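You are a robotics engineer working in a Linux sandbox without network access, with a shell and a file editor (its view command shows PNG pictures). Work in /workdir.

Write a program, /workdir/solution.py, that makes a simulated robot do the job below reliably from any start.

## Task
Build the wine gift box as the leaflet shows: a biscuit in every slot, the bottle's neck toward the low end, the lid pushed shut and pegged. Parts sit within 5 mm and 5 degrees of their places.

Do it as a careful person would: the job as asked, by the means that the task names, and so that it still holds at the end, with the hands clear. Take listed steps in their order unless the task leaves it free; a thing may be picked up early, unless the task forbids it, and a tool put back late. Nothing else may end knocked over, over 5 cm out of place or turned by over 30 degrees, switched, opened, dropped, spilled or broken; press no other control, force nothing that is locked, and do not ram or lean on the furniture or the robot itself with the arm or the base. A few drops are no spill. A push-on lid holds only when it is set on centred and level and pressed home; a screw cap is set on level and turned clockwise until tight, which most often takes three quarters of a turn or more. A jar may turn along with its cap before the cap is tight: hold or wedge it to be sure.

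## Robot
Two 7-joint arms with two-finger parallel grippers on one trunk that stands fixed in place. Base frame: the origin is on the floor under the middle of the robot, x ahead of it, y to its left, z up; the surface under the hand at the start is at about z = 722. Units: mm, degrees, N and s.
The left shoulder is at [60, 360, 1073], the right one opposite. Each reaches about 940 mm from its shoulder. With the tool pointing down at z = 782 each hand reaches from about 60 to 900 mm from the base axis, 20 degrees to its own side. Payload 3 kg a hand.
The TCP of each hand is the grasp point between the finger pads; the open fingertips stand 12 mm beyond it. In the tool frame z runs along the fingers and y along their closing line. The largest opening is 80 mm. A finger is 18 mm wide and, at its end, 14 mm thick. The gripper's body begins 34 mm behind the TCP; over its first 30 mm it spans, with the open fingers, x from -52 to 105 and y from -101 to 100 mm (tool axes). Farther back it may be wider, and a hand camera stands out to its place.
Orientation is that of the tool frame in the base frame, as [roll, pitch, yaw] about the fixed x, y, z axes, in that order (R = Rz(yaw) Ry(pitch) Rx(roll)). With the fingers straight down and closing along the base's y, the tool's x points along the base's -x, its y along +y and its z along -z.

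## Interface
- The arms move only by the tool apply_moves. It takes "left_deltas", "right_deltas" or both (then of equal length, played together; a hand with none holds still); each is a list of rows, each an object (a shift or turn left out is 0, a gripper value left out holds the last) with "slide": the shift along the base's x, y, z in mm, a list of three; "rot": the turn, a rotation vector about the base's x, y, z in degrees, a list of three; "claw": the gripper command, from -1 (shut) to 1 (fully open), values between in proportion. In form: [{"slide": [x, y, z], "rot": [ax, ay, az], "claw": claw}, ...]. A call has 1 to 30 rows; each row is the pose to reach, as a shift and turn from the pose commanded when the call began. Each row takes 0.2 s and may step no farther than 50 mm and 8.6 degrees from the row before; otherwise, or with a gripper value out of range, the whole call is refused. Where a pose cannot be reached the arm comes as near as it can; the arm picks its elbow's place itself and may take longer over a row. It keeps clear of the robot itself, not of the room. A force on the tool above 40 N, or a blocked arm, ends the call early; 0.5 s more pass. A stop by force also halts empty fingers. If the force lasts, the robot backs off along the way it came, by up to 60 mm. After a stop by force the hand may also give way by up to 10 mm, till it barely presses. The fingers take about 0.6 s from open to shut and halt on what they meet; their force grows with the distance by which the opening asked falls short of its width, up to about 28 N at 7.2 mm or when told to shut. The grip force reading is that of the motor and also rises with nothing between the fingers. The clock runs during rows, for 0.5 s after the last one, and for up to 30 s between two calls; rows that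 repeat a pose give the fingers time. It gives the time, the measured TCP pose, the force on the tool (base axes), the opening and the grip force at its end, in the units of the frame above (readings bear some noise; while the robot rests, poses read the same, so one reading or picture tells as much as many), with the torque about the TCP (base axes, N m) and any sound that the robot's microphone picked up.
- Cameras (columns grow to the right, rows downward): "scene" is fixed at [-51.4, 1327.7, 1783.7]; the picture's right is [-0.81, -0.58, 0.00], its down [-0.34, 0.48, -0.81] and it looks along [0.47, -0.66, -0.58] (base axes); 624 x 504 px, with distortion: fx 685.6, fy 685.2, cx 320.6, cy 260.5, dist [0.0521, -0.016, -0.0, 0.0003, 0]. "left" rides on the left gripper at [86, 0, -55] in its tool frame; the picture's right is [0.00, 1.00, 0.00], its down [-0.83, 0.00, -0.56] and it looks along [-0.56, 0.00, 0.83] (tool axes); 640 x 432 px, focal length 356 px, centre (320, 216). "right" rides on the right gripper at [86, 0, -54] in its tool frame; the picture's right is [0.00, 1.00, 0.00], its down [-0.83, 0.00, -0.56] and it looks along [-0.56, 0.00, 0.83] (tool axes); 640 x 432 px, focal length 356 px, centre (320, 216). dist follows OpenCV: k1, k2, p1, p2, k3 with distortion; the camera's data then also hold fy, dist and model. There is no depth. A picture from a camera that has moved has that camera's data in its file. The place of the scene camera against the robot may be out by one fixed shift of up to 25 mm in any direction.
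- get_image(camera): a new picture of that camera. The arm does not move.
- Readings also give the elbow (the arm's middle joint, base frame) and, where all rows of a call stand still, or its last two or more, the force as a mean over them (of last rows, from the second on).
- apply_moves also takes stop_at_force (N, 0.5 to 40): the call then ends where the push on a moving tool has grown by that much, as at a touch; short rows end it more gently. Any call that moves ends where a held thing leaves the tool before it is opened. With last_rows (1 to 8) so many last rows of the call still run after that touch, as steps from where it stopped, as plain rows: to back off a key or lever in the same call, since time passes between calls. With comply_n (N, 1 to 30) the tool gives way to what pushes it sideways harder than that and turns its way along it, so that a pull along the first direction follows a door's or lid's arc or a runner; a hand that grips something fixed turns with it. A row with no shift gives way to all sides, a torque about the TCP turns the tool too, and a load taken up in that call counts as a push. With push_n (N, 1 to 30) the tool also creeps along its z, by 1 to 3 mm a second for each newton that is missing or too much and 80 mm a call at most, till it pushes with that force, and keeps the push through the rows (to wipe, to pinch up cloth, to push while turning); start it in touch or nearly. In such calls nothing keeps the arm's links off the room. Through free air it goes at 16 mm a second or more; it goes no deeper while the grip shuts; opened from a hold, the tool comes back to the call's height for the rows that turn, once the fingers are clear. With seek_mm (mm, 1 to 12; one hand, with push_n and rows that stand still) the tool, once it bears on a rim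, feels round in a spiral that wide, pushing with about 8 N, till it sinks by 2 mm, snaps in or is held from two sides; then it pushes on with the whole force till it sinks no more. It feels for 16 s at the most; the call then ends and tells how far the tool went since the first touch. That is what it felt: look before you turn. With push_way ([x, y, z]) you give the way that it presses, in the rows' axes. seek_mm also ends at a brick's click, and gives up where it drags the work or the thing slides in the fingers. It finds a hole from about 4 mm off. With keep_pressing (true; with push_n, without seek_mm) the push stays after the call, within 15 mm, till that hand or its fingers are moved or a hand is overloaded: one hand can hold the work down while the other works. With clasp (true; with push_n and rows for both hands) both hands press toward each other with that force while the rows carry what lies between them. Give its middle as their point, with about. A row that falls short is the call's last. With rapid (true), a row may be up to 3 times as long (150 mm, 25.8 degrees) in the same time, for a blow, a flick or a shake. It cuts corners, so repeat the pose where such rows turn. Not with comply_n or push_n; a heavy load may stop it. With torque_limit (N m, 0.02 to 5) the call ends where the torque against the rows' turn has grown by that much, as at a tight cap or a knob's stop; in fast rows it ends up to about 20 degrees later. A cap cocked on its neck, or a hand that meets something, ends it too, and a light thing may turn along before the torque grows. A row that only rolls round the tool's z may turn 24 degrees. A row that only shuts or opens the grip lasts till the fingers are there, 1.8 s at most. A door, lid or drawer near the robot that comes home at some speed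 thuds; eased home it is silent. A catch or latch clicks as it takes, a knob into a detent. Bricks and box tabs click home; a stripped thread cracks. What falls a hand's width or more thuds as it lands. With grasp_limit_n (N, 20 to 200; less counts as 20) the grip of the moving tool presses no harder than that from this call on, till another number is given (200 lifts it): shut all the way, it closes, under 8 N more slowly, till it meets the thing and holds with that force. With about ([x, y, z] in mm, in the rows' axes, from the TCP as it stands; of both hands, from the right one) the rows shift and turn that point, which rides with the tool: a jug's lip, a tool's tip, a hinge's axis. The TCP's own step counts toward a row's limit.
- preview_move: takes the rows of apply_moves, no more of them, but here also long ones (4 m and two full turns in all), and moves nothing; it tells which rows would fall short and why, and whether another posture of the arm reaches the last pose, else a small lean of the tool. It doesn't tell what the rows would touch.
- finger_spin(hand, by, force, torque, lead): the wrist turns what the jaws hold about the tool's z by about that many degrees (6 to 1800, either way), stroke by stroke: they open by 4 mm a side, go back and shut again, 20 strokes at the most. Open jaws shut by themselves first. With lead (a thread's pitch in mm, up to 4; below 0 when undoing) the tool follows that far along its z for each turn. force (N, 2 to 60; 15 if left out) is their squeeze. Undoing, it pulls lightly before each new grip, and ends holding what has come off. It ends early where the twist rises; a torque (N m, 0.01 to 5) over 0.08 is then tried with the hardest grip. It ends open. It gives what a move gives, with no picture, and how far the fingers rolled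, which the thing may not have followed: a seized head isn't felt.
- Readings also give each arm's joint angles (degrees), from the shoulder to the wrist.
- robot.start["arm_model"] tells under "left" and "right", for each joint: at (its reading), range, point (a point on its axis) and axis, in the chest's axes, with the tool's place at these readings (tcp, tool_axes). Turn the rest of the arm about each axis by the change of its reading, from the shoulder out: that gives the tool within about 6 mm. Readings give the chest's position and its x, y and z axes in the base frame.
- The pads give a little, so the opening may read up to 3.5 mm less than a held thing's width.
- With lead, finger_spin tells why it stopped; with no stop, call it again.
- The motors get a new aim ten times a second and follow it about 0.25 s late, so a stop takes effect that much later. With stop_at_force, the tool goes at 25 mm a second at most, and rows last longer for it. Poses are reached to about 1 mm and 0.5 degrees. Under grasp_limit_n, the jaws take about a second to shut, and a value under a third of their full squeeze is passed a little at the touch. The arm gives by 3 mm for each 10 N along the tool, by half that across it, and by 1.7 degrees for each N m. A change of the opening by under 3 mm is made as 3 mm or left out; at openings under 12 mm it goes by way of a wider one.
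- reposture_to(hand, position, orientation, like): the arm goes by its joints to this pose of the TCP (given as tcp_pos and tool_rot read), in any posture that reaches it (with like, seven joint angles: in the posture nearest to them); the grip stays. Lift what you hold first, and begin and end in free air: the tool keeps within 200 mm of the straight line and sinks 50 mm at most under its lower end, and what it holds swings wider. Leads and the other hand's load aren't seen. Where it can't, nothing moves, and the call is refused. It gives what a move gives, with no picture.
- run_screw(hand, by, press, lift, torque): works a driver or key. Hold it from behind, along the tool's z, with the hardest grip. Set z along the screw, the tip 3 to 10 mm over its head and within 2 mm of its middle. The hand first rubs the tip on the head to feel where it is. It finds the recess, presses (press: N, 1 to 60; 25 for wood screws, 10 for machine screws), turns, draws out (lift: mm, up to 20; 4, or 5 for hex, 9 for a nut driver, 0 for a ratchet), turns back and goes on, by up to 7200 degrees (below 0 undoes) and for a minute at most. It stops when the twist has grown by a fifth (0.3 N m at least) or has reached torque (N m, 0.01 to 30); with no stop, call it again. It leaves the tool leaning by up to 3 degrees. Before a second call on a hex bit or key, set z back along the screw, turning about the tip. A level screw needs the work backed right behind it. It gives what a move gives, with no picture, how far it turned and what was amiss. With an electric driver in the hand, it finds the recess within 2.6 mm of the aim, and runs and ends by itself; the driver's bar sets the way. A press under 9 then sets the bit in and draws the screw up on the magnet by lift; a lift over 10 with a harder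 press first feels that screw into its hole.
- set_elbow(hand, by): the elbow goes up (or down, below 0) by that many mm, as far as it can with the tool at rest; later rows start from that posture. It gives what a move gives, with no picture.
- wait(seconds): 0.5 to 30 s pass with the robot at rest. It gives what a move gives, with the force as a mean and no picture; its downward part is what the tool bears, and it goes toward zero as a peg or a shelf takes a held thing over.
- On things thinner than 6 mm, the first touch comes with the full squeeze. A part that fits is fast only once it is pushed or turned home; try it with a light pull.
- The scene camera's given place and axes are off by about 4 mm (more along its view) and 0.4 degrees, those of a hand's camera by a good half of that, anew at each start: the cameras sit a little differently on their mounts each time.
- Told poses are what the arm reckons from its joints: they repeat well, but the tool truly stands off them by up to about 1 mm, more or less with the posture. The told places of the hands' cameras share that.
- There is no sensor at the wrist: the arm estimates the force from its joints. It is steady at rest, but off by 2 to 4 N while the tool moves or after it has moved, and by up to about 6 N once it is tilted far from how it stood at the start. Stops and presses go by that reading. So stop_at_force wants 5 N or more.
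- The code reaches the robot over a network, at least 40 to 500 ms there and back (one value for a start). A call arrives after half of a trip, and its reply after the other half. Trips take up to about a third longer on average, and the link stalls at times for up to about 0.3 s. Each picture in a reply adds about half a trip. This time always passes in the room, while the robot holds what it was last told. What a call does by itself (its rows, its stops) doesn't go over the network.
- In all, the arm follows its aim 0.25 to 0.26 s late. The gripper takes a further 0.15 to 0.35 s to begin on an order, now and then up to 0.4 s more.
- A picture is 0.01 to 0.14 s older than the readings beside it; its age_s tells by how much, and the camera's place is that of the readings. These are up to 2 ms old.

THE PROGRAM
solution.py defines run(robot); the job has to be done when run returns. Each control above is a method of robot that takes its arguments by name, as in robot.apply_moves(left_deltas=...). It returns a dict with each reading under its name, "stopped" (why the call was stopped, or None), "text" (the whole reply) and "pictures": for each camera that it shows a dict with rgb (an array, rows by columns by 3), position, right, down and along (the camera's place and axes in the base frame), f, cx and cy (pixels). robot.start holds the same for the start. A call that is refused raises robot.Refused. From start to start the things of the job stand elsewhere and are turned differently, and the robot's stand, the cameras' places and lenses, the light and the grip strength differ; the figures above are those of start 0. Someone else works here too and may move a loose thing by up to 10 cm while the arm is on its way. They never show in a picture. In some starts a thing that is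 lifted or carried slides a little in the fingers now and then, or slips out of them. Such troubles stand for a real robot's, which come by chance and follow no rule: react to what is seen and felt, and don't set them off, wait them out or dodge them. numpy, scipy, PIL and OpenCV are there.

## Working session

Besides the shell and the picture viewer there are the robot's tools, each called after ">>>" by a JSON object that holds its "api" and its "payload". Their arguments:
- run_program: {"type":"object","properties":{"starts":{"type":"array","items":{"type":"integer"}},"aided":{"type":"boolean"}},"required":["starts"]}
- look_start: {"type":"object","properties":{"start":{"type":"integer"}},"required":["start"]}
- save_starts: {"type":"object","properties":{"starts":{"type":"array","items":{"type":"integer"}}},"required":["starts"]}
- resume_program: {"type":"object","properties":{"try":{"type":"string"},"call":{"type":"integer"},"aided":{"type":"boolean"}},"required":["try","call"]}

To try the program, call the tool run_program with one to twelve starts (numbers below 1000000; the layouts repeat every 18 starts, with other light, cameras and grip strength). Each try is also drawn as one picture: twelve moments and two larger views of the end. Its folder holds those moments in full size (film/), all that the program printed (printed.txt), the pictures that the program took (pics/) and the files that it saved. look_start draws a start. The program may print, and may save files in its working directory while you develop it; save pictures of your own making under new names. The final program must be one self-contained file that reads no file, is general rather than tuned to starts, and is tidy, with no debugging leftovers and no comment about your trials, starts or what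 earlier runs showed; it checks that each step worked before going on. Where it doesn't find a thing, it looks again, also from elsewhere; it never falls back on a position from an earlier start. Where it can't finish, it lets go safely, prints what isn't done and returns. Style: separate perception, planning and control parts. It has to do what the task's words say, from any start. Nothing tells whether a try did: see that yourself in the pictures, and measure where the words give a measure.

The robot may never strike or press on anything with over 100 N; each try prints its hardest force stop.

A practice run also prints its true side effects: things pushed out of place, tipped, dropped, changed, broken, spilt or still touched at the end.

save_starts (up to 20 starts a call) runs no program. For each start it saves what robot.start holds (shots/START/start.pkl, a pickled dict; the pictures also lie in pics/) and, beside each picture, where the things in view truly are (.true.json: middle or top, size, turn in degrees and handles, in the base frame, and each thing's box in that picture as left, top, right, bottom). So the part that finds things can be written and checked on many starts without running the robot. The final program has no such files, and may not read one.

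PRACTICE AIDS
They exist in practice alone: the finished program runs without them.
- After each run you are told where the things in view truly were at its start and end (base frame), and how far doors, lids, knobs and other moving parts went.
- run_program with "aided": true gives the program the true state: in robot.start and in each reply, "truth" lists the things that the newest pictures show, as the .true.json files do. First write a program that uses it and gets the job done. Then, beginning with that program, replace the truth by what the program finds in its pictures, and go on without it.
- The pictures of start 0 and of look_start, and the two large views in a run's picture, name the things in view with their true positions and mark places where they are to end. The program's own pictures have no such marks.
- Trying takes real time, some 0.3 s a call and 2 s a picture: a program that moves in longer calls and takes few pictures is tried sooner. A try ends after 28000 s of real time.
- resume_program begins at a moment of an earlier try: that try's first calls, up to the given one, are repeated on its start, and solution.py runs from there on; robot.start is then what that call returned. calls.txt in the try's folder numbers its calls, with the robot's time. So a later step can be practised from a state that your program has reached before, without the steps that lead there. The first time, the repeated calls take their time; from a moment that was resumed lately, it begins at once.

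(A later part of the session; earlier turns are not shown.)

View /tmp/a.png

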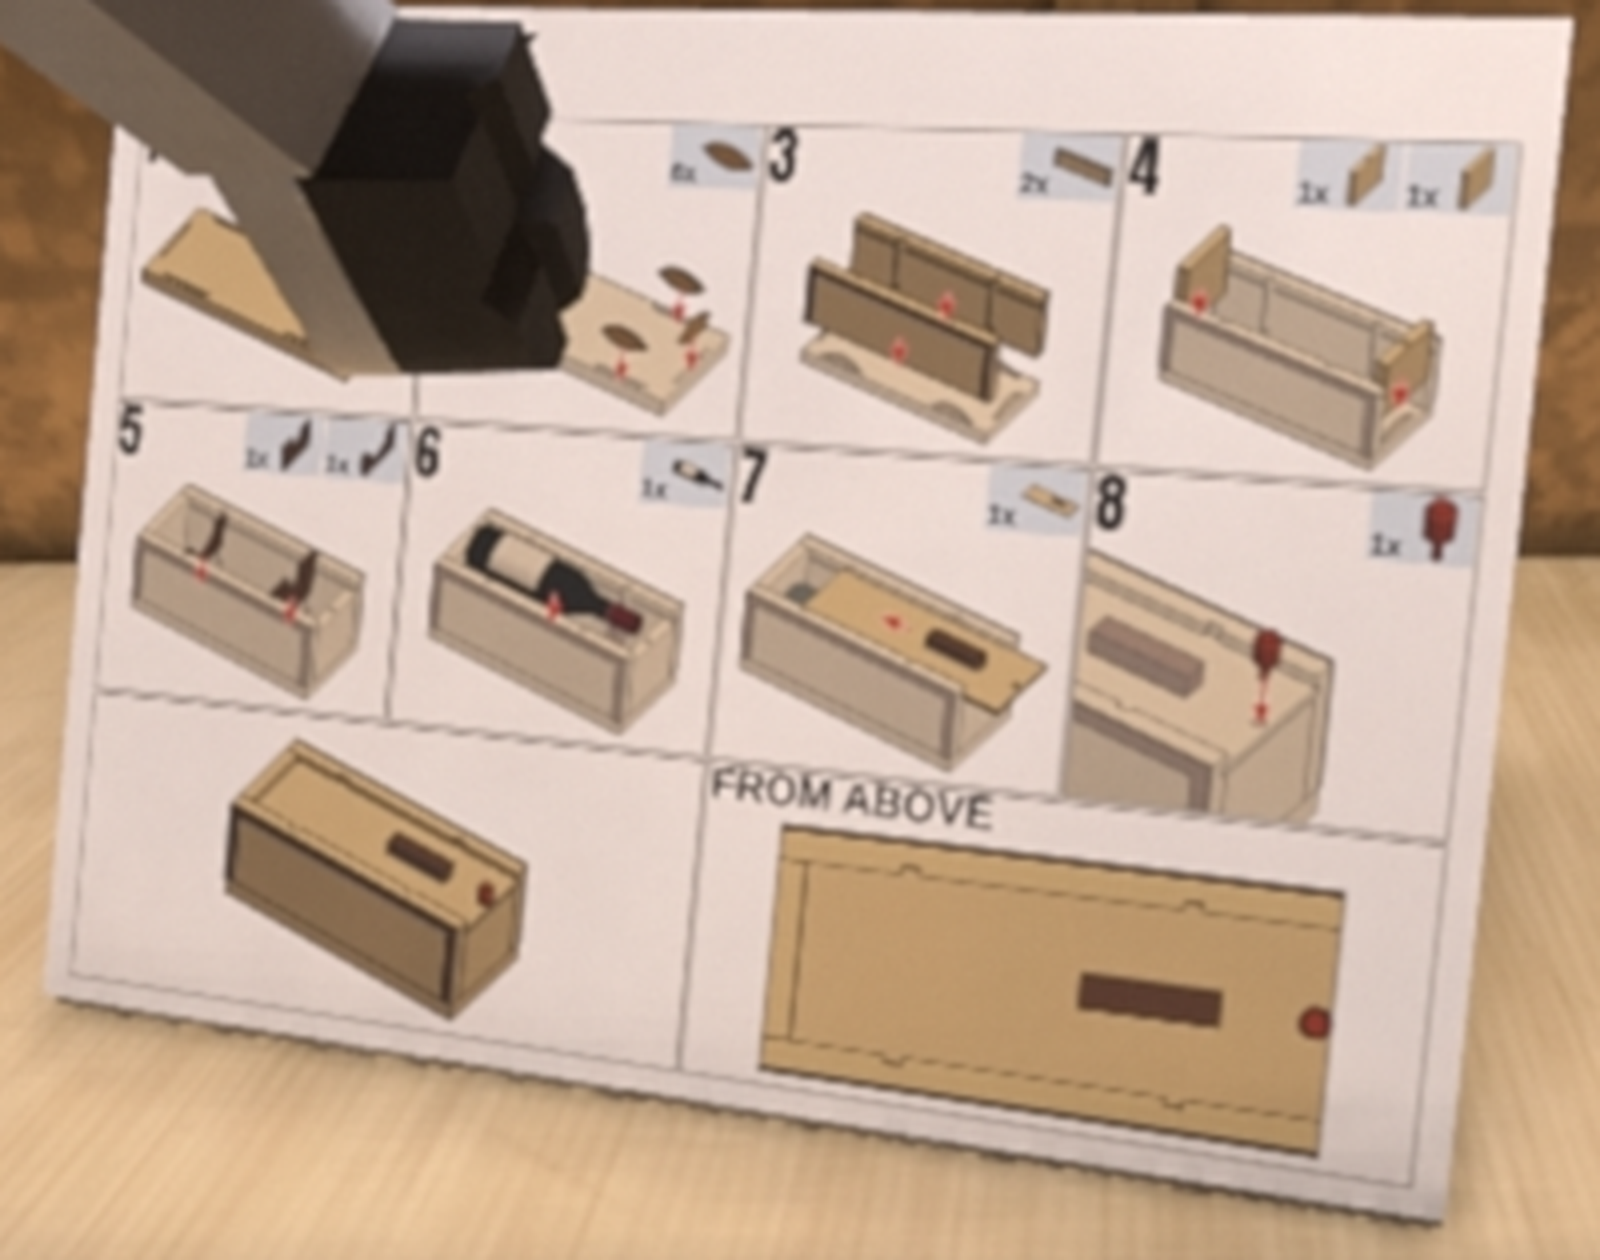

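```bash
cd /workdir/runs/004_start3; grep -v -E '^(right_|chest|left_elbow|left_joint|left_tool_rot|left joints)' printed.txt | cut -c1-260 | head -95
```

```text
right go [ 480 -250 1000] err [-0.6 -0.1  0.2] [ 0.2 -0.2 -0.1] F [1.5, 0.8, -1.4] q [17.8, -14.3, -3.2, 145.8, -0.8, 48.2, 15.3] None
left go [675 271 900] err [-0.2  0.9  1. ] [0.1 0.2 0.1] F [0.5, -0.1, 0.7] q [-2.9, 25.1, 11.8, 111.1, -7.1, 44.6, 13.0] None
left go [675 271 790] err [0.1 0.2 0.7] [0.1 0.2 0.1] F [-0.6, 0.5, -0.5] q [-0.8, 37.5, 9.0, 109.9, -10.1, 33.5, 14.9] None
18.2
left go [675.  271.3 790. ] err [ 0.1 -0.1  0.7] [0.1 0.2 0.1] F [-0.4, 0.5, -0.5] q [-0.8, 37.5, 9.0, 109.9, -10.1, 33.5, 14.9] None
left go [675.  271.6 790. ] err [-0.1  0.7  0.6] [0.1 0.2 0.1] F [-0.2, 0.5, -0.4] q [-0.9, 37.5, 9.0, 109.9, -10.0, 33.5, 14.8] None
left go [675.  271.9 790. ] err [-0.1  0.4  0.6] [0.1 0.2 0.1] F [-0.3, 0.5, -0.3] q [-0.9, 37.5, 9.0, 109.9, -10.0, 33.5, 14.8] None
left go [675.  272.2 790. ] err [-0.1  0.1  0.6] [0.1 0.2 0.1] F [-0.3, 0.6, -0.4] q [-0.9, 37.5, 9.0, 109.9, -10.0, 33.5, 14.8] None
left go [675.  272.5 790. ] err [-0.1 -0.2  0.6] [0.1 0.2 0.1] F [-0.3, 0.6, -0.4] q [-0.9, 37.5, 9.0, 109.9, -10.0, 33.5, 14.8] None
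left go [675.  272.8 790. ] err [-0.1  0.4  0.7] [0.1 0.2 0.1] F [-0.4, 1.1, -0.3] q [-1.0, 37.5, 9.0, 110.0, -10.0, 33.5, 14.7] None
left go [675.  272.5 790. ] err [0.  0.7 0.7] [0.1 0.2 0.1] F [-0.5, 1.1, -0.4] q [-1.0, 37.5, 9.0, 110.0, -10.0, 33.5, 14.7] None
left go [675.  272.2 790. ] err [ 0.  -0.2  0.8] [0.1 0.2 0.1] F [-0.2, 1.3, -0.1] q [-0.9, 37.5, 9.0, 109.9, -10.0, 33.5, 14.8] None
left go [675.  271.9 790. ] err [-0.1  0.1  0.7] [0.1 0.2 0.1] F [-0.2, 1.4, -0.4] q [-0.9, 37.5, 9.0, 109.9, -10.0, 33.5, 14.8] None
left go [675.  271.6 790. ] err [0.  0.5 0.8] [0.1 0.2 0.1] F [-0.3, 1.2, -0.2] q [-0.9, 37.5, 9.0, 109.9, -10.0, 33.5, 14.8] None
left go [675.  271.3 790. ] err [0.  0.8 0.8] [0.1 0.2 0.1] F [-0.3, 1.2, -0.1] q [-0.9, 37.5, 9.0, 109.9, -10.0, 33.5, 14.8] None
left go [675. 271. 790.] err [0.  0.2 0.5] [0.1 0.2 0.1] F [0.0, 0.7, -0.2] q [-0.8, 37.5, 9.0, 109.9, -10.0, 33.5, 14.9] None
left go [675.3 271.  790. ] err [-0.3  0.2  0.5] [0.1 0.2 0.1] F [-0.1, 0.7, -0.3] q [-0.8, 37.5, 9.0, 109.9, -10.0, 33.5, 14.9] None
left go [675.6 271.  790. ] err [-0.6  0.3  0.5] [0.1 0.2 0.1] F [0.0, 0.8, -0.2] q [-0.8, 37.5, 9.0, 109.9, -10.0, 33.5, 14.9] None
left go [675.9 271.  790. ] err [0.1 0.1 0.5] [0.1 0.2 0.1] F [-0.4, 0.7, -0.5] q [-0.8, 37.7, 9.0, 109.6, -10.0, 33.7, 14.9] None
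left go [676.2 271.  790. ] err [-0.1  0.1  0.7] [0.1 0.2 0.1] F [-0.4, 0.7, -0.7] q [-0.8, 37.6, 9.0, 109.6, -10.0, 33.6, 14.9] None
left go [675.9 271.  790. ] err [0.2 0.1 0.6] [0.1 0.2 0.1] F [-0.3, 0.8, -0.7] q [-0.8, 37.6, 9.0, 109.6, -10.0, 33.6, 14.9] None
left go [675.6 271.  790. ] err [0.5 0.1 0.7] [0.1 0.2 0.1] F [-0.3, 0.6, -0.6] q [-0.8, 37.6, 9.0, 109.6, -10.0, 33.6, 14.9] None
left go [675.3 271.  790. ] err [0.2 0.1 0.7] [0.1 0.1 0.1] F [0.5, 0.6, -0.5] q [-0.8, 37.6, 9.0, 109.8, -10.0, 33.5, 14.9] None
left go [675. 271. 790.] err [0.5 0.1 0.3] [0.1 0.2 0.1] F [0.2, 0.6, -0.4] q [-0.8, 37.6, 9.0, 109.8, -10.0, 33.6, 14.9] None
time: 29.3
left_tcp_pos: [675.5, 271.1, 790.3]
left_wrist_force: [0.1, 0.6, -0.5]
left_mean force: [0.13, 0.56, -0.55]
left_torque: [-0.13, 0.01, 0.1]
left_finger_gap: 18.2
left_finger_force: 0.0
left go [675 271 763] err [0.1 0.5 0.2] [0.1 0.2 0.1] F [0.0, 1.3, -0.1] q [-0.2, 41.0, 8.3, 108.7, -10.6, 31.2, 15.2] None
time: 32.3
left_tcp_pos: [675.1, 270.7, 763.0]
left_wrist_force: [0.1, -0.9, 0.1]
left_mean force: [0.0, 0.24, -0.08]
left_torque: [-0.23, -0.13, 0.11]
left_finger_gap: 3.2
left_finger_force: 19.3
left go [675 271 800] err [0.2 0.2 0.2] [0.1 0.2 0.1] F [-0.7, -0.1, -1.6] q [-0.8, 36.3, 9.1, 110.2, -9.6, 34.4, 14.6] None
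    beech biscuit [675.0, 305.0, 749.0] 0.0 2 [737.0, 762.0]
    beech biscuit [675.0, 272.0, 786.0] 0.0 2 [774.0, 799.0]
    beech biscuit [675.0, 237.0, 749.0] 0.0 2 [737.0, 762.0]
    beech biscuit [675.0, 203.0, 749.0] 0.0 2 [737.0, 762.0]
    beech biscuit [675.0, 169.0, 749.0] 0.0 2 [737.0, 762.0]
    beech biscuit [675.0, 135.0, 749.0] 0.0 2 [737.0, 762.0]
left go [746.5 275.  800. ] err [ 0.  -0.1  0.7] [-0.  -0.3 -0.4] F [-0.5, 2.1, -2.5] q [14.6, 46.0, -8.7, 92.0, 9.2, 42.5, 91.3] None
left go [746.5 275.  780. ] err [0.6 0.5 0.9] [-0.1 -0.2 -0.3] F [-1.4, 0.5, -2.1] q [14.3, 48.3, -8.4, 91.1, 9.7, 41.1, 91.1] None
left go [746.5 275.  764. ] err [0.1 0.6 1.6] [-0.  -0.2 -0.3] F [-2.2, 0.7, 1.5] q [14.2, 50.1, -8.2, 90.4, 9.8, 40.0, 91.1] None
time: 41.8
left_tcp_pos: [746.6, 275.6, 765.6]
left_wrist_force: [-2.2, 0.7, 1.5]
left_torque: [-0.2, -0.07, 0.13]
left_finger_gap: 3.2
left_finger_force: 19.5
    beech biscuit [675.0, 305.0, 749.0] 0.0 2 [737.0, 762.0]
    beech biscuit [747.0, 276.0, 752.0] 90.0 2 [739.0, 764.0]
    beech biscuit [675.0, 237.0, 749.0] 0.0 2 [737.0, 762.0]
    beech biscuit [675.0, 203.0, 749.0] 0.0 2 [737.0, 762.0]
    beech biscuit [675.0, 169.0, 749.0] 0.0 2 [737.0, 762.0]
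    beech biscuit [675.0, 135.0, 749.0] 0.0 2 [737.0, 762.0]
time: 43.4
left_tcp_pos: [746.5, 275.3, 764.5]
left_wrist_force: [-1.0, 0.9, -0.9]
left_mean force: [-1.48, 0.86, -0.08]
left_torque: [-0.28, -0.17, 0.17]
left_finger_gap: 16.1
left_finger_force: 0.0
left go [746.5 275.  810. ] err [-0.4  0.1  0.5] [ 0.  -0.2  0.2] F [0.3, 1.8, -1.3] q [13.8, 44.7, -7.9, 92.4, 8.0, 43.2, 92.6] None
    beech biscuit [675.0, 305.0, 749.0] 0.0 2 [737.0, 762.0]
    beech biscuit [747.0, 275.0, 751.0] 90.0 3 [739.0, 764.0]
    beech biscuit [675.0, 237.0, 749.0] 0.0 2 [737.0, 762.0]
    beech biscuit [675.0, 203.0, 749.0] 0.0 2 [737.0, 762.0]
    beech biscuit [675.0, 169.0, 749.0] 0.0 2 [737.0, 762.0]
    beech biscuit [675.0, 135.0, 749.0] 0.0 2 [737.0, 762.0]
left go [800 350 810] err [ 0.4  0.5 -0.1] [ 0.1  0.1 -0. ] F [-0.2, 0.3, -1.5] q [-4.9, 53.7, 7.7, 75.7, -8.1, 51.3, 4.8] None
left go [800 350 752] err [ 0.6 -0.4 39.1] [ 0.4 -0.1  0. ] F [-2.0, -1.2, 2.4] q [-4.5, 55.7, 7.3, 75.0, -8.4, 49.7, 5.0] stopped in row 4 (left hand): the force on the tool passed its limit at 40 N (the readings are from after the stop); the commanded pose i
left go [800.2 343.  764.4] err [ 4.   2.4 24.5] [ 2.4 -0.9  0.9] F [-2.5, -0.6, 1.2] q [-2.3, 56.1, 5.4, 74.6, -9.7, 48.9, 8.0] stopped in row 27 (left hand): the force on the tool passed its limit at 42 N (the readings are from after the stop); the commanded
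left go [801.1 341.4 761.7] err [ 5.   0.1 26.7] [ 2.6 -0.9  0.7] F [-1.7, -0.7, 3.5] q [-1.3, 56.5, 4.7, 74.0, -10.1, 49.0, 8.7] stopped in row 27 (left hand): the force on the tool passed its limit at 43 N (the readings are from after the stop); the commande
left go [801.5 340.4 760.9] err [ 6.  -1.  26.7] [ 3.2 -0.8  0.6] F [-2.1, -1.9, 4.5] q [-0.6, 57.0, 4.1, 73.0, -10.5, 49.5, 9.2] stopped in row 25 (left hand): the force on the tool passed its limit at 41 N (the readings are from after the stop); the commande
left go [801.8 339.9 760.7] err [ 7.  -2.  26.9] [ 3.1 -0.9  0.4] F [-2.9, -1.2, 4.4] q [-0.3, 57.2, 4.0, 72.6, -10.4, 49.6, 9.1] stopped in row 25 (left hand): the force on the tool passed its limit at 40 N (the readings are from after the stop); the commande
left go [802.1 339.5 760.7] err [ 8.  -3.3 26.5] [ 3.3 -0.8  0.1] F [-3.3, 0.0, 5.6] q [0.0, 57.5, 3.8, 72.1, -10.4, 49.9, 8.9] stopped in row 26 (left hand): the force on the tool passed its limit at 40 N (the readings are from after the stop); the commanded 
left go [802.5 339.1 760.6] err [ 8.4 -2.8 26.3] [ 3.6 -0.6 -0.1] F [-1.5, -0.1, 4.3] q [0.2, 57.9, 3.5, 71.4, -10.4, 50.4, 8.7] stopped in row 27 (left hand): the force on the tool passed its limit at 40 N (the readings are from after the stop); the commanded
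left go [802.7 339.1 760.5] err [ 9.  -2.7 26.8] [ 3.2 -0.5 -0.3] F [-3.7, -1.9, 5.8] q [0.2, 58.2, 3.6, 70.7, -10.1, 51.0, 8.1] stopped in row 27 (left hand): the force on the tool passed its limit at 41 N (the readings are from after the stop); the commanded
left go [803.1 339.1 761.3] err [ 9.  -2.5 26. ] [ 3.1 -0.5 -0.1] F [-2.7, 0.0, 5.0] q [0.1, 58.3, 3.6, 70.6, -9.8, 51.0, 8.0] stopped in row 27 (left hand): the force on the tool passed its limit at 40 N (the readings are from after the stop); the commanded p
left go [803.2 339.1 761.3] err [ 9.7 -2.6 26.4] [ 2.8 -0.4 -0.4] F [-3.0, -0.4, 5.9] q [0.1, 58.4, 3.7, 70.3, -9.6, 51.2, 7.5] stopped in row 27 (left hand): the force on the tool passed its limit at 40 N (the readings are from after the stop); the commanded 
left go [803.6 339.  762.1] err [ 9.5 -3.  25.3] [ 3.1 -0.2 -0.5] F [-2.6, -0.3, 5.1] q [0.3, 58.6, 3.4, 69.9, -9.6, 51.5, 7.4] stopped in row 28 (left hand): the force on the tool passed its limit at 40 N (the readings are from after the stop); the commanded 
left go [803.4 338.9 761.3] err [ 9.9 -2.5 26. ] [ 3.2 -0.4 -0.7] F [-2.4, -1.4, 5.3] q [0.4, 58.6, 3.2, 70.0, -9.6, 51.4, 7.2] stopped in row 28 (left hand): the force on the tool passed its limit at 41 N (the readings are from after the stop); the commanded 
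left go [803.5 339.1 761.3] err [10.1 -4.2 26.1] [ 3.  -0.4 -0.7] F [-2.5, -0.2, 6.8] q [0.4, 58.6, 3.3, 69.9, -9.3, 51.4, 6.9] stopped in row 26 (left hand): the force on the tool passed its limit at 40 N (the readings are from after the stop); the commanded 
left go [803.8 338.6 762. ] err [10.  -1.4 25.1] [ 3.  -0.3 -0.9] F [-2.4, -0.6, 5.8] q [0.5, 58.8, 3.1, 69.5, -9.3, 51.7, 6.6] stopped in row 27 (left hand): the force on the tool passed its limit at 40 N (the readings are from after the stop); the commanded 
left go [803.6 339.3 761.2] err [ 9.6 -3.4 26.2] [ 2.8 -0.3 -0.8] F [-4.3, -0.2, 5.8] q [0.5, 58.6, 3.1, 69.9, -9.0, 51.5, 6.7] stopped in row 27 (left hand): the force on the tool passed its limit at 40 N (the readings are from after the stop); the commanded 
left go [803.7 338.8 762. ] err [10.4 -3.2 25.6] [ 2.9 -0.4 -0.8] F [-2.0, -0.7, 4.3] q [0.6, 58.7, 3.0, 69.7, -9.0, 51.5, 6.6] stopped in row 28 (left hand): the force on the tool passed its limit at 40 N (the readings are from after the stop); the commanded 
left go [804.  338.8 762. ] err [10.  -2.4 25.3] [ 3.3 -0.3 -0.9] F [-2.8, 0.2, 6.2] q [0.9, 58.8, 2.7, 69.5, -9.0, 51.6, 6.7] stopped in row 28 (left hand): the force on the tool passed its limit at 41 N (the readings are from after the stop); the commanded p
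left go [803.9 339.  762. ] err [ 9.2 -2.4 25.2] [ 3.  -0.2 -0.8] F [-2.4, -0.2, 5.7] q [0.8, 58.6, 2.7, 69.8, -8.8, 51.6, 6.5] stopped in row 27 (left hand): the force on the tool passed its limit at 40 N (the readings are from after the stop); the commanded 
left go [803.4 339.1 761.3] err [ 9.4 -3.1 26. ] [ 3.  -0.2 -0.6] F [-2.6, -1.9, 6.2] q [0.9, 58.6, 2.6, 69.8, -8.6, 51.6, 6.7] stopped in row 28 (left hand): the force on the tool passed its limit at 41 N (the readings are from after the stop); the commanded 
```

```bash
cd /workdir; cat > dev/mont.py <<'EOF'
import sys
from PIL import Image, ImageDraw
fs=sys.argv[2:]; cols=3 if len(fs)>4 else 2
if len(fs)==1: cols=1
ims=[Image.open(f).convert('RGB') for f in fs]
w=max(i.width for i in ims); h=max(i.height for i in ims)
W=Image.new('RGB',(w*cols,h*((len(fs)+cols-1)//cols)))
for i,(f,im) in enumerate(zip(fs,ims)):
    ImageDraw.Draw(im).text((4,4),f[-22:],fill=(0,255,0)); W.paste(im,(w*(i%cols),h*(i//cols)))
W.save(sys.argv[1])
EOF
python3 dev/mont.py /tmp/a.png $(ls runs/004_start3/pics/*left.png | sed -n 2,10p)
```

```text
(no output)
```

View /tmp/a.png

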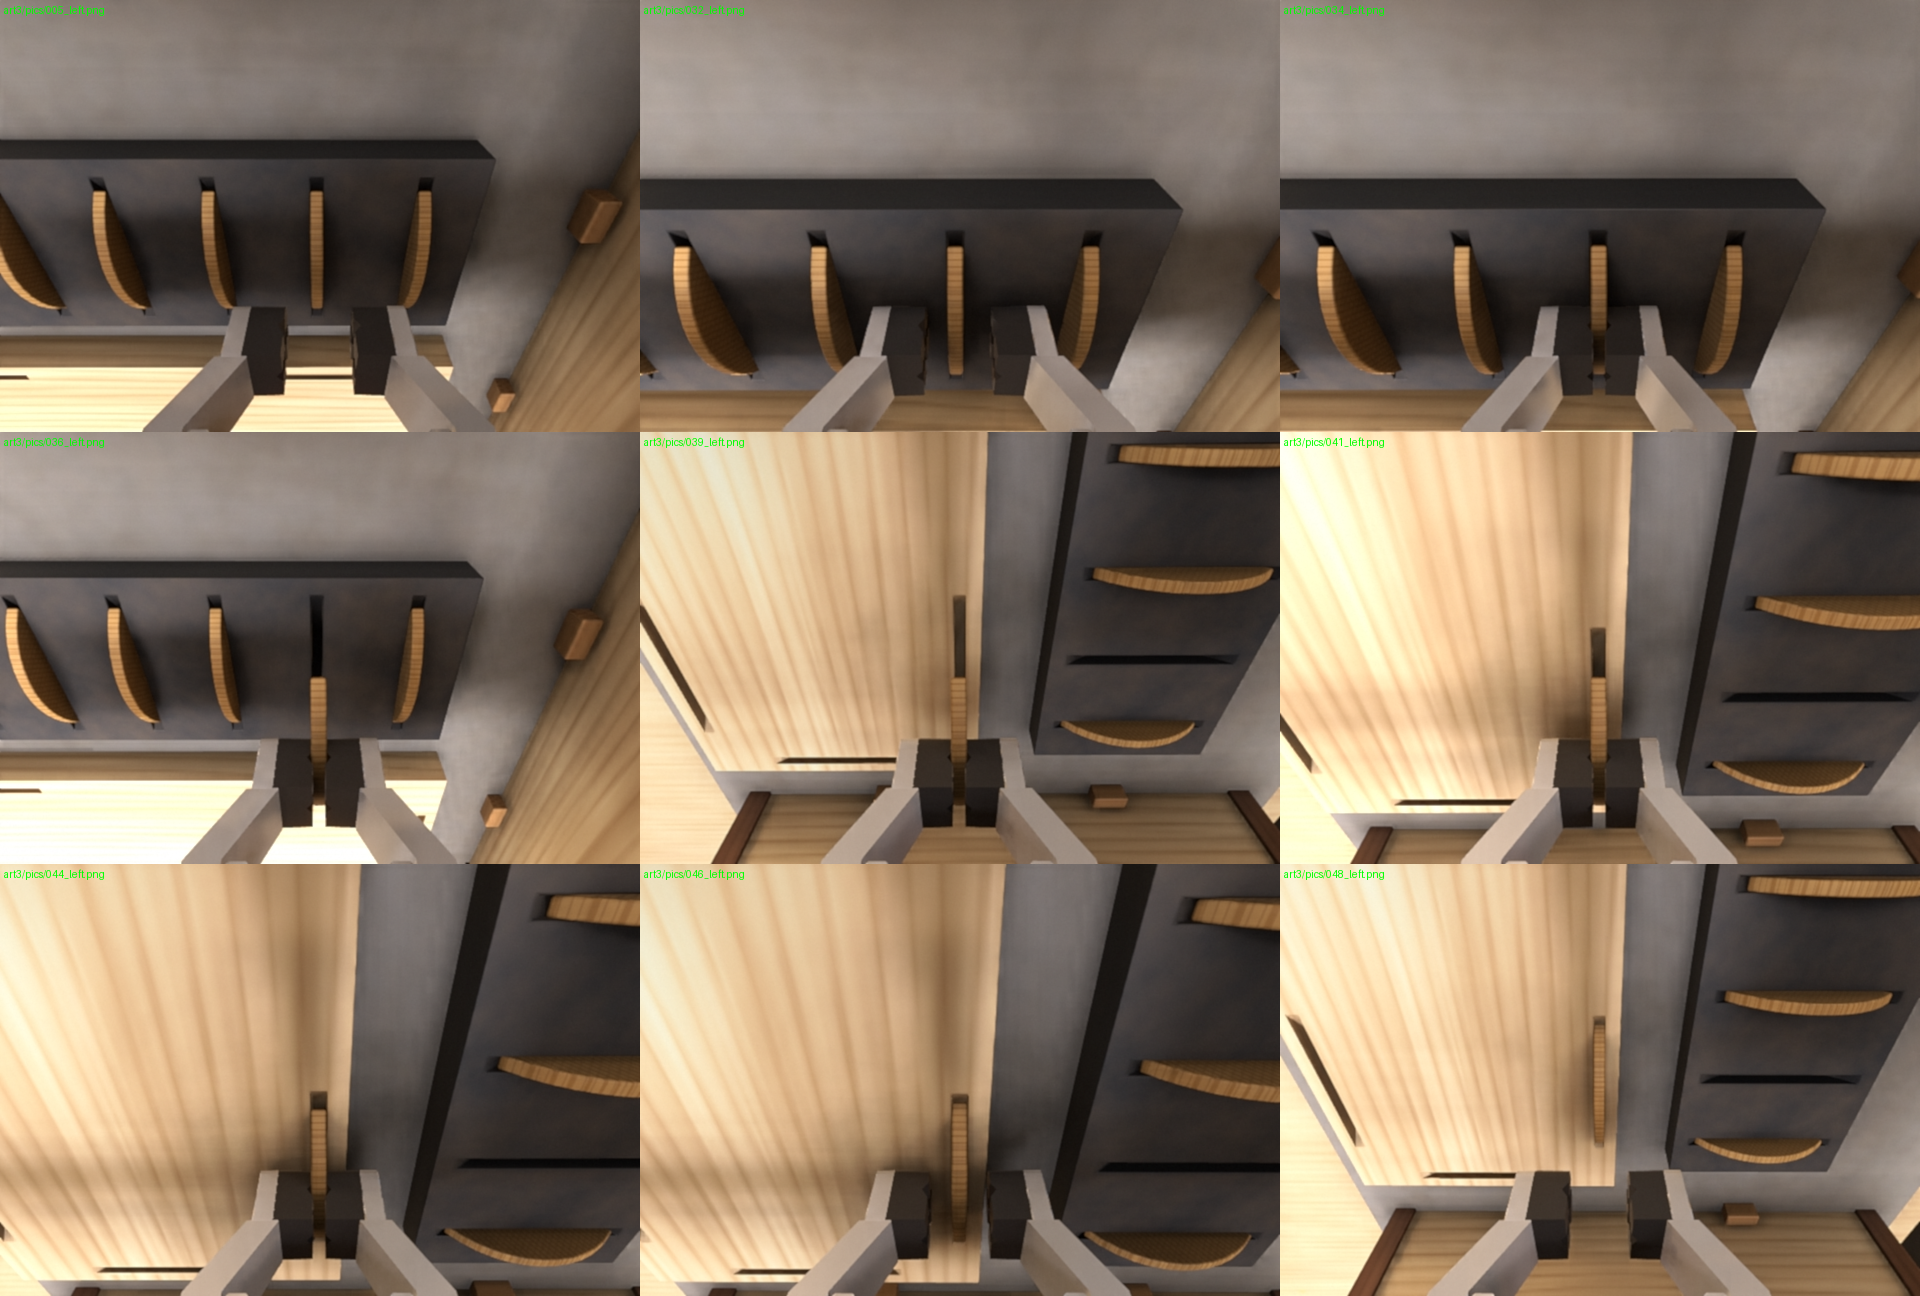

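```bash
cd /workdir; cat > dev/lib0.py <<'EOF'
import numpy as np, pickle, json, time
from scipy.spatial.transform import Rotation as Rot
np.set_printoptions(suppress=True,precision=2,linewidth=200)
def rpy(r): return Rot.from_euler('xyz', r, degrees=True).as_matrix()
def rv(v): return Rot.from_rotvec(np.asarray(v,float), degrees=True).as_matrix()
def tovec(R): return Rot.from_matrix(R).as_rotvec(degrees=True)
DOWN=np.diag([-1.,1,-1])
def tool(yaw=0,tilt=0):
    return rv([0,0,yaw])@rv([0,tilt,0])@DOWN
def cam_pose(c,yaw,pitch):
    "tool pose for camera at c looking along yaw, pitch below the horizon"
    R=tool(yaw,pitch-55.8); return np.array(c,float)-R@[86,0,-54.5],R
class Stop(Exception): pass
SHOTS=[]
class Arm:
    def __init__(s,robot,name):
        s.r=robot; s.n=name; s.last=robot.start; s.sync()
    def sync(s):
        s.p=s.pos; s.R=s.rot
    @property
    def pos(s): return np.array(s.last[s.n+'_tcp_pos'],float)
    @property
    def rot(s): return rpy(s.last[s.n+'_tool_rot'])
    def rep(s,what):
        l=s.last; n=s.n
        print(n,what,'t',l['time'],'at',s.pos,'err',s.pos-s.p,np.round(tovec(s.rot@s.R.T),1),'F',l[n+'_wrist_force'],'gap',l[n+'_finger_gap'],l[n+'_finger_force'],'q4',l[n+'_joint angles'][3],'q7',l[n+'_joint angles'][6],(l['stopped'] or '')[:200], l.get('sound',''))
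    def go(s,p,R=None,step=48,ang=8.4,claw=None,ok=False,hold=0,**kw):
        R=s.R if R is None else R
        d=np.asarray(p,float)-s.p; w=tovec(R@s.R.T)
        n=max(1,int(np.ceil(max(np.linalg.norm(d)/step,np.linalg.norm(w)/ang))))
        if n>30-hold: n=30-hold
        rows=[{'slide':list(d*k/n),'rot':list(w*k/n)} for k in list(range(1,n+1))+[n]*hold]
        if claw is not None:
            for r in rows: r['claw']=claw
        s.last=s.r.apply_moves(**{s.n+'_deltas':rows},**kw)
        s.p=np.array(p,float); s.R=R
        s.rep('go')
        bad=np.linalg.norm(s.pos-s.p)>3 or np.linalg.norm(tovec(s.rot@R.T))>2
        if s.last['stopped'] or bad or 'push_n' in kw or 'comply_n' in kw:
            s.sync()
            if not (ok or kw): print(s.last['text']); raise Stop()
        return s.last
    def fix(s,p,R=None,tol=0.25,n=4):
        R=s.R if R is None else R; p=np.array(p,float)
        for i in range(n):
            e=p-s.pos; w=tovec(R@s.rot.T)
            if np.abs(e).max()<=tol and np.abs(w).max()<0.15: break
            s.go(s.p+e*0.8,rv(w*0.8)@s.R)
    def grip(s,gap,**kw):
        s.last=s.r.apply_moves(**{s.n+'_deltas':[{'claw':gap/40-1}]},**kw); s.rep('grip')
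    def shot(s,*names,cam=None):
        r=s.r.get_image(camera=cam or s.n); r['read']=s.last; SHOTS.append(r)
        for t in r.get('truth',[]):
            if any(n in t['name'] for n in names): print('      ',t['name'],t['centre'],t['yaw'],t['tilt'],t['foot_top_z'])
        return r
def run(robot):
    t0=time.time()
    try: main(robot,Arm(robot,'left'),Arm(robot,'right'))
    except Stop: print('STOPPED')
    finally:
        pickle.dump(SHOTS,open('shots.pkl','wb')); print('real',time.time()-t0)
EOF
cat dev/lib0.py > solution.py; cat >> solution.py <<'EOF'
def main(robot,L,Rr):
    Rr.go([480,-250,1000],tool())
    L.go([600,280,1000],tool(90),claw=57/40-1)
    Rr.go(*cam_pose([600,10,1030],90,0)); Rr.shot()
    L.go([600,280,1000],tool(0),claw=-1); Rr.shot()
    L.go([600,280,1000],tool(-90)); Rr.shot()
    L.go([725,384,900],tool(0),claw=40/40-1)
    L.go([725,384,814],step=20); L.shot('side'); L.grip(0); L.shot('side')
    L.go([725,384,950],step=25); L.shot('side')
    L.go([600,280,1150],tool(0),step=30)
    Rr.go(*cam_pose([600,100,1000],90,-20)); Rr.shot('side')
    L.go([600,280,1150],rv([-50,0,0])@tool(0),ok=True); Rr.shot('side')
    L.go([600,330,1100],tool(90),ok=True); Rr.go(*cam_pose([600,60,1060],90,0)); Rr.shot('side')
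    L.go([600,400,1000],tool(0))
    Rr.go([480,-250,1000],tool())
    L.go([680,680,950],tool(0)); L.go([680,680,812],step=25); L.go([680,680,798],step=2,stop_at_force=6); L.shot('side')
    L.grip(40); L.go([680,680,950]); L.shot('side')
    L.go([800,345,900],tool(90),claw=-1); L.go([800,350,800],step=20); L.go([800,350,751],step=10); L.shot('bottom')
    L.go([800,332,751],step=1.5,stop_at_force=10); L.shot('bottom','board')
    L.go(L.p+[0,5,0]); L.go(L.p+[0,0,100]); L.shot('bottom','board')
EOF
```

```text
(no output)
```

>>> {"api": "run_program", "payload": {"starts": [3], "aided": true}}

```text
start 3: the program ran to its end; ended at 66 s after 41 calls; force stops 0; side effects: none; picture: runs/005_start3/film.png
truly, at the start (base frame, mm): beech biscuit middle [675.0, 305.0, 749.0], turned 0.0 degrees; beech biscuit middle [675.0, 271.0, 749.0], turned 0.0 degrees; beech biscuit middle [675.0, 237.0, 749.0], turned 0.0 degrees; beech biscuit middle [675.0, 203.0, 749.0], turned 0.0 degrees; beech biscuit middle [675.0, 169.0, 749.0], turned 0.0 degrees; beech biscuit middle [675.0, 135.0, 749.0], turned 0.0 degrees; trimmed box side middle [725.0, 384.0, 779.0], turned 0.0 degrees; trimmed box side middle [725.0, 439.0, 779.0], turned 0.0 degrees; tall box end middle [650.0, 498.0, 779.0], turned 0.0 degrees; low box end middle [800.0, 498.0, 771.0], turned 0.0 degrees; walnut body yoke middle [650.0, 555.0, 754.0], turned 0.0 degrees; walnut neck yoke middle [800.0, 555.0, 761.0], turned 0.0 degrees; small wine bottle middle [725.0, -25.0, 769.0], turned 0.0 degrees; thin pine lid middle [725.0, -145.0, 759.0], turned 0.0 degrees; red lid peg middle [566.0, 148.0, 750.0], turned -95.0 degrees; gift box parts board middle [725.0, 190.0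, 743.0], turned -90.0 degrees
truly, at the end (base frame, mm): beech biscuit middle [675.0, 305.0, 749.0], turned 0.0 degrees; beech biscuit middle [675.0, 271.0, 749.0], turned 0.0 degrees; beech biscuit middle [675.0, 237.0, 749.0], turned 0.0 degrees; beech biscuit middle [675.0, 203.0, 749.0], turned 0.0 degrees; beech biscuit middle [675.0, 169.0, 749.0], turned 0.0 degrees; beech biscuit middle [675.0, 135.0, 749.0], turned 0.0 degrees; trimmed box side middle [725.0, 438.0, 779.0], turned 0.0 degrees; tall box end middle [650.0, 498.0, 779.0], turned 0.0 degrees; low box end middle [800.0, 498.0, 771.0], turned 0.0 degrees; walnut body yoke middle [650.0, 555.0, 754.0], turned 0.0 degrees; walnut neck yoke middle [800.0, 555.0, 761.0], turned 0.0 degrees; small wine bottle middle [725.0, -25.0, 769.0], turned 0.0 degrees; thin pine lid middle [725.0, -145.0, 759.0], turned 0.0 degrees; red lid peg middle [566.0, 148.0, 750.0], turned -95.0 degrees; slotted box bottom middle [800.0, 180.0, 743.0], turned -90.0 degrees; gift box parts board middle [725.0, 190.0, 743.0], turned -90.0 degrees
1 0.  0. ] F [-0.3, -2.8, 0.4] gap 80.0 0.0 q4 96.5 q7 -97.6  
       trimmed box side [601.0, 319.0, 1062.0] 90.0 16 [980.0, 1144.0]
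       trimmed box side [725.0, 439.0, 779.0] 0.0 0 [734.0, 824.0]
left go t 39.6 at [600.4 399.7 999.6] err [ 0.4 -0.3 -0.4] [0.2 0.1 0.5] F [-0.1, -0.5, -0.7] gap 17.9 19.9 q4 125.0 q7 -2.7  
right go t 43.0 at [ 479.6 -250.7  999.7] err [-0.4 -0.7 -0.3] [ 0.1 -0.  -0.2] F [0.4, 0.2, -1.6] gap 80.0 0.0 q4 145.6 q7 16.3  
left go t 45.3 at [679.9 680.4 949.6] err [-0.1  0.4 -0.4] [0.2 0.  0. ] F [0.7, 2.0, -3.2] gap 17.9 20.1 q4 89.5 q7 -24.0  
left go t 47.3 at [680.5 680.1 812.5] err [0.5 0.1 0.5] [0.2 0.  0. ] F [-0.4, 1.0, -1.1] gap 17.9 20.1 q4 90.4 q7 -23.2  
left go t 49.1 at [680.6 680.5 807.4] err [0.6 0.5 9.4] [ 0.1 -0.1  0. ] F [0.6, 0.8, -0.3] gap 17.9 19.9 q4 90.3 q7 -23.3 stopped in row 5 (left hand): the force on the tool changed by as much as was asked; the commanded pose now lies on the row's line, as far along as the tool got 
       trimmed box side [679.0, 681.0, 767.0] 0.0 0 [722.0, 812.0]
       trimmed box side [725.0, 439.0, 779.0] 0.0 0 [734.0, 824.0]
left grip t 50.9 at [680.6 680.5 807.4] err [0. 0. 0.] [0.1 0.  0. ] F [0.8, 1.1, -0.2] gap 39.9 0.0 q4 90.2 q7 -23.3  
left go t 52.2 at [679.8 679.7 949. ] err [-0.2 -0.3 -1. ] [0. 0. 0.] F [-0.3, 0.7, -1.0] gap 39.9 0.1 q4 89.8 q7 -24.4  
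       trimmed box side [679.0, 681.0, 767.0] 0.0 0 [722.0, 812.0]
       trimmed box side [725.0, 439.0, 779.0] 0.0 0 [734.0, 824.0]
left go t 55.5 at [799.2 344.8 900.1] err [-0.8 -0.2  0.1] [ 0.  -0.1  0.3] F [0.3, 1.6, 0.2] gap 0.0 15.2 q4 76.9 q7 89.9  
left go t 57.5 at [799.5 350.  800.2] err [-0.5  0.   0.2] [-0.1 -0.2  0.1] F [-0.1, -2.5, -0.6] gap 0.0 16.2 q4 76.0 q7 89.5  
left go t 59.2 at [799.7 349.7 751.4] err [-0.3 -0.3  0.4] [-0.1 -0.2  0.1] F [-0.9, -0.1, 0.3] gap 0.0 15.8 q4 73.4 q7 89.4  
       slotted box bottom [800.0, 190.0, 743.0] -90.0 0 [734.0, 752.0]
left go t 62.8 at [799.5 331.7 750.9] err [-0.5 -0.3 -0.1] [-0.1 -0.2  0. ] F [-1.7, 1.7, 1.9] gap 0.0 15.6 q4 73.2 q7 90.8  
       slotted box bottom [800.0, 180.0, 743.0] -90.0 0 [734.0, 752.0]
left go t 64.1 at [799.3 336.6 751.4] err [-0.7 -0.4  0.4] [-0.1 -0.2  0. ] F [-1.4, -0.3, -1.5] gap 0.0 15.8 q4 73.4 q7 90.4  
left go t 65.6 at [799.2 336.9 850.8] err [-0.8 -0.1 -0.2] [-0.1 -0.2  0. ] F [-1.1, 1.0, -0.8] gap 0.0 16.2 q4 77.2 q7 90.3  
       slotted box bottom [800.0, 180.0, 743.0] -90.0 0 [734.0, 752.0]
real 109.65643429756165
```

```bash
cd /workdir; cut -c1-220 runs/005_start3/printed.txt | head -28; python3 dev/mont.py /tmp/a.png $(ls runs/005_start3/pics/*.png | sed -n 4,12p)
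```

```text
right go t 1.9 at [ 479.4 -250.1 1000.2] err [-0.6 -0.1  0.2] [ 0.2 -0.2 -0.1] F [1.5, 0.8, -1.4] gap 80.0 0.1 q4 145.8 q7 15.3  
left go t 5.0 at [ 600.3  280.3 1000.1] err [0.3 0.3 0.1] [0.1 0.  0.1] F [-0.5, 0.5, -0.2] gap 57.0 0.1 q4 124.2 q7 100.2  
right go t 8.4 at [ 599.9  103.3 1071.2] err [-0.1  -0.12  0.7 ] [-0.1  0.  -0.1] F [0.3, -2.1, 0.8] gap 80.0 0.0 q4 104.0 q7 -104.7  
left go t 11.9 at [600.3 279.9 999.9] err [ 0.3 -0.1 -0.1] [-0.2  0.2 -0.1] F [-0.6, 0.3, -0.2] gap 0.0 15.4 q4 124.0 q7 10.0  
left go t 15.3 at [ 600.3  280.1 1000.3] err [0.3 0.1 0.3] [-0.1  0.2 -0.2] F [-0.2, 0.3, 0.0] gap 0.0 15.6 q4 124.0 q7 -79.9  
left go t 18.6 at [725.  383.8 899.9] err [ 0.  -0.2 -0.1] [-0.2 -0.1  0.2] F [-0.5, 0.0, 0.2] gap 40.1 0.1 q4 100.1 q7 2.9  
left go t 20.3 at [725.3 384.5 814.2] err [0.3 0.5 0.2] [-0.1 -0.2 -0. ] F [-0.5, 0.5, -1.1] gap 40.1 0.2 q4 99.6 q7 3.6  
       trimmed box side [725.0, 384.0, 779.0] 0.0 0 [734.0, 824.0]
       trimmed box side [725.0, 439.0, 779.0] 0.0 0 [734.0, 824.0]
left grip t 22.1 at [725.1 384.4 814.3] err [0.1 0.4 0.3] [-0.2 -0.2 -0. ] F [-0.4, 0.3, -1.0] gap 17.9 20.0 q4 99.7 q7 3.6  
       trimmed box side [725.0, 384.0, 779.0] 0.0 1 [734.0, 824.0]
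       trimmed box side [725.0, 439.0, 779.0] 0.0 0 [734.0, 824.0]
left go t 24.4 at [724.6 384.2 949.4] err [-0.4  0.2 -0.6] [-0.2 -0.1 -0. ] F [-1.1, 0.4, -3.3] gap 17.9 20.2 q4 98.9 q7 1.7  
       trimmed box side [725.0, 384.0, 915.0] 0.0 1 [870.0, 960.0]
       trimmed box side [725.0, 439.0, 779.0] 0.0 0 [734.0, 824.0]
left go t 27.3 at [ 600.1  279.9 1149.2] err [ 0.1 -0.1 -0.8] [0.  0.1 0. ] F [-0.3, 1.7, -3.3] gap 17.9 19.9 q4 110.2 q7 7.8  
right go t 28.7 at [ 600.3  174.2 1070.4] err [0.3  0.27 0.4 ] [ 0.  -0.1 -0.3] F [-0.3, -1.4, 0.7] gap 80.0 0.0 q4 97.5 q7 -123.3  
       trimmed box side [600.0, 280.0, 1115.0] 0.0 1 [1070.0, 1161.0]
       trimmed box side [725.0, 439.0, 779.0] 0.0 0 [734.0, 824.0]
left go t 31.0 at [ 600.   279.9 1150.6] err [ 0.  -0.1  0.6] [ 0.1 -0.2  0.3] F [0.8, 0.7, -2.1] gap 17.9 20.1 q4 115.0 q7 -22.9  
       trimmed box side [600.0, 254.0, 1128.0] 0.0 50 [1092.0, 1164.0]
       trimmed box side [725.0, 439.0, 779.0] 0.0 0 [734.0, 824.0]
left go t 34.7 at [ 600.6  330.4 1100.2] err [0.6 0.4 0.2] [-0.2 -0.2  0. ] F [-0.5, -1.5, -2.4] gap 17.9 19.9 q4 117.0 q7 92.4  
right go t 36.2 at [ 600.   153.1 1100.4] err [ 0.   -0.32 -0.1 ] [0.1 0.  0. ] F [-0.3, -2.8, 0.4] gap 80.0 0.0 q4 96.5 q7 -97.6  
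       trimmed box side [601.0, 319.0, 1062.0] 90.0 16 [980.0, 1144.0]
       trimmed box side [725.0, 439.0, 779.0] 0.0 0 [734.0, 824.0]
left go t 39.6 at [600.4 399.7 999.6] err [ 0.4 -0.3 -0.4] [0.2 0.1 0.5] F [-0.1, -0.5, -0.7] gap 17.9 19.9 q4 125.0 q7 -2.7  
right go t 43.0 at [ 479.6 -250.7  999.7] err [-0.4 -0.7 -0.3] [ 0.1 -0.  -0.2] F [0.4, 0.2, -1.6] gap 80.0 0.0 q4 145.6 q7 16.3  
```

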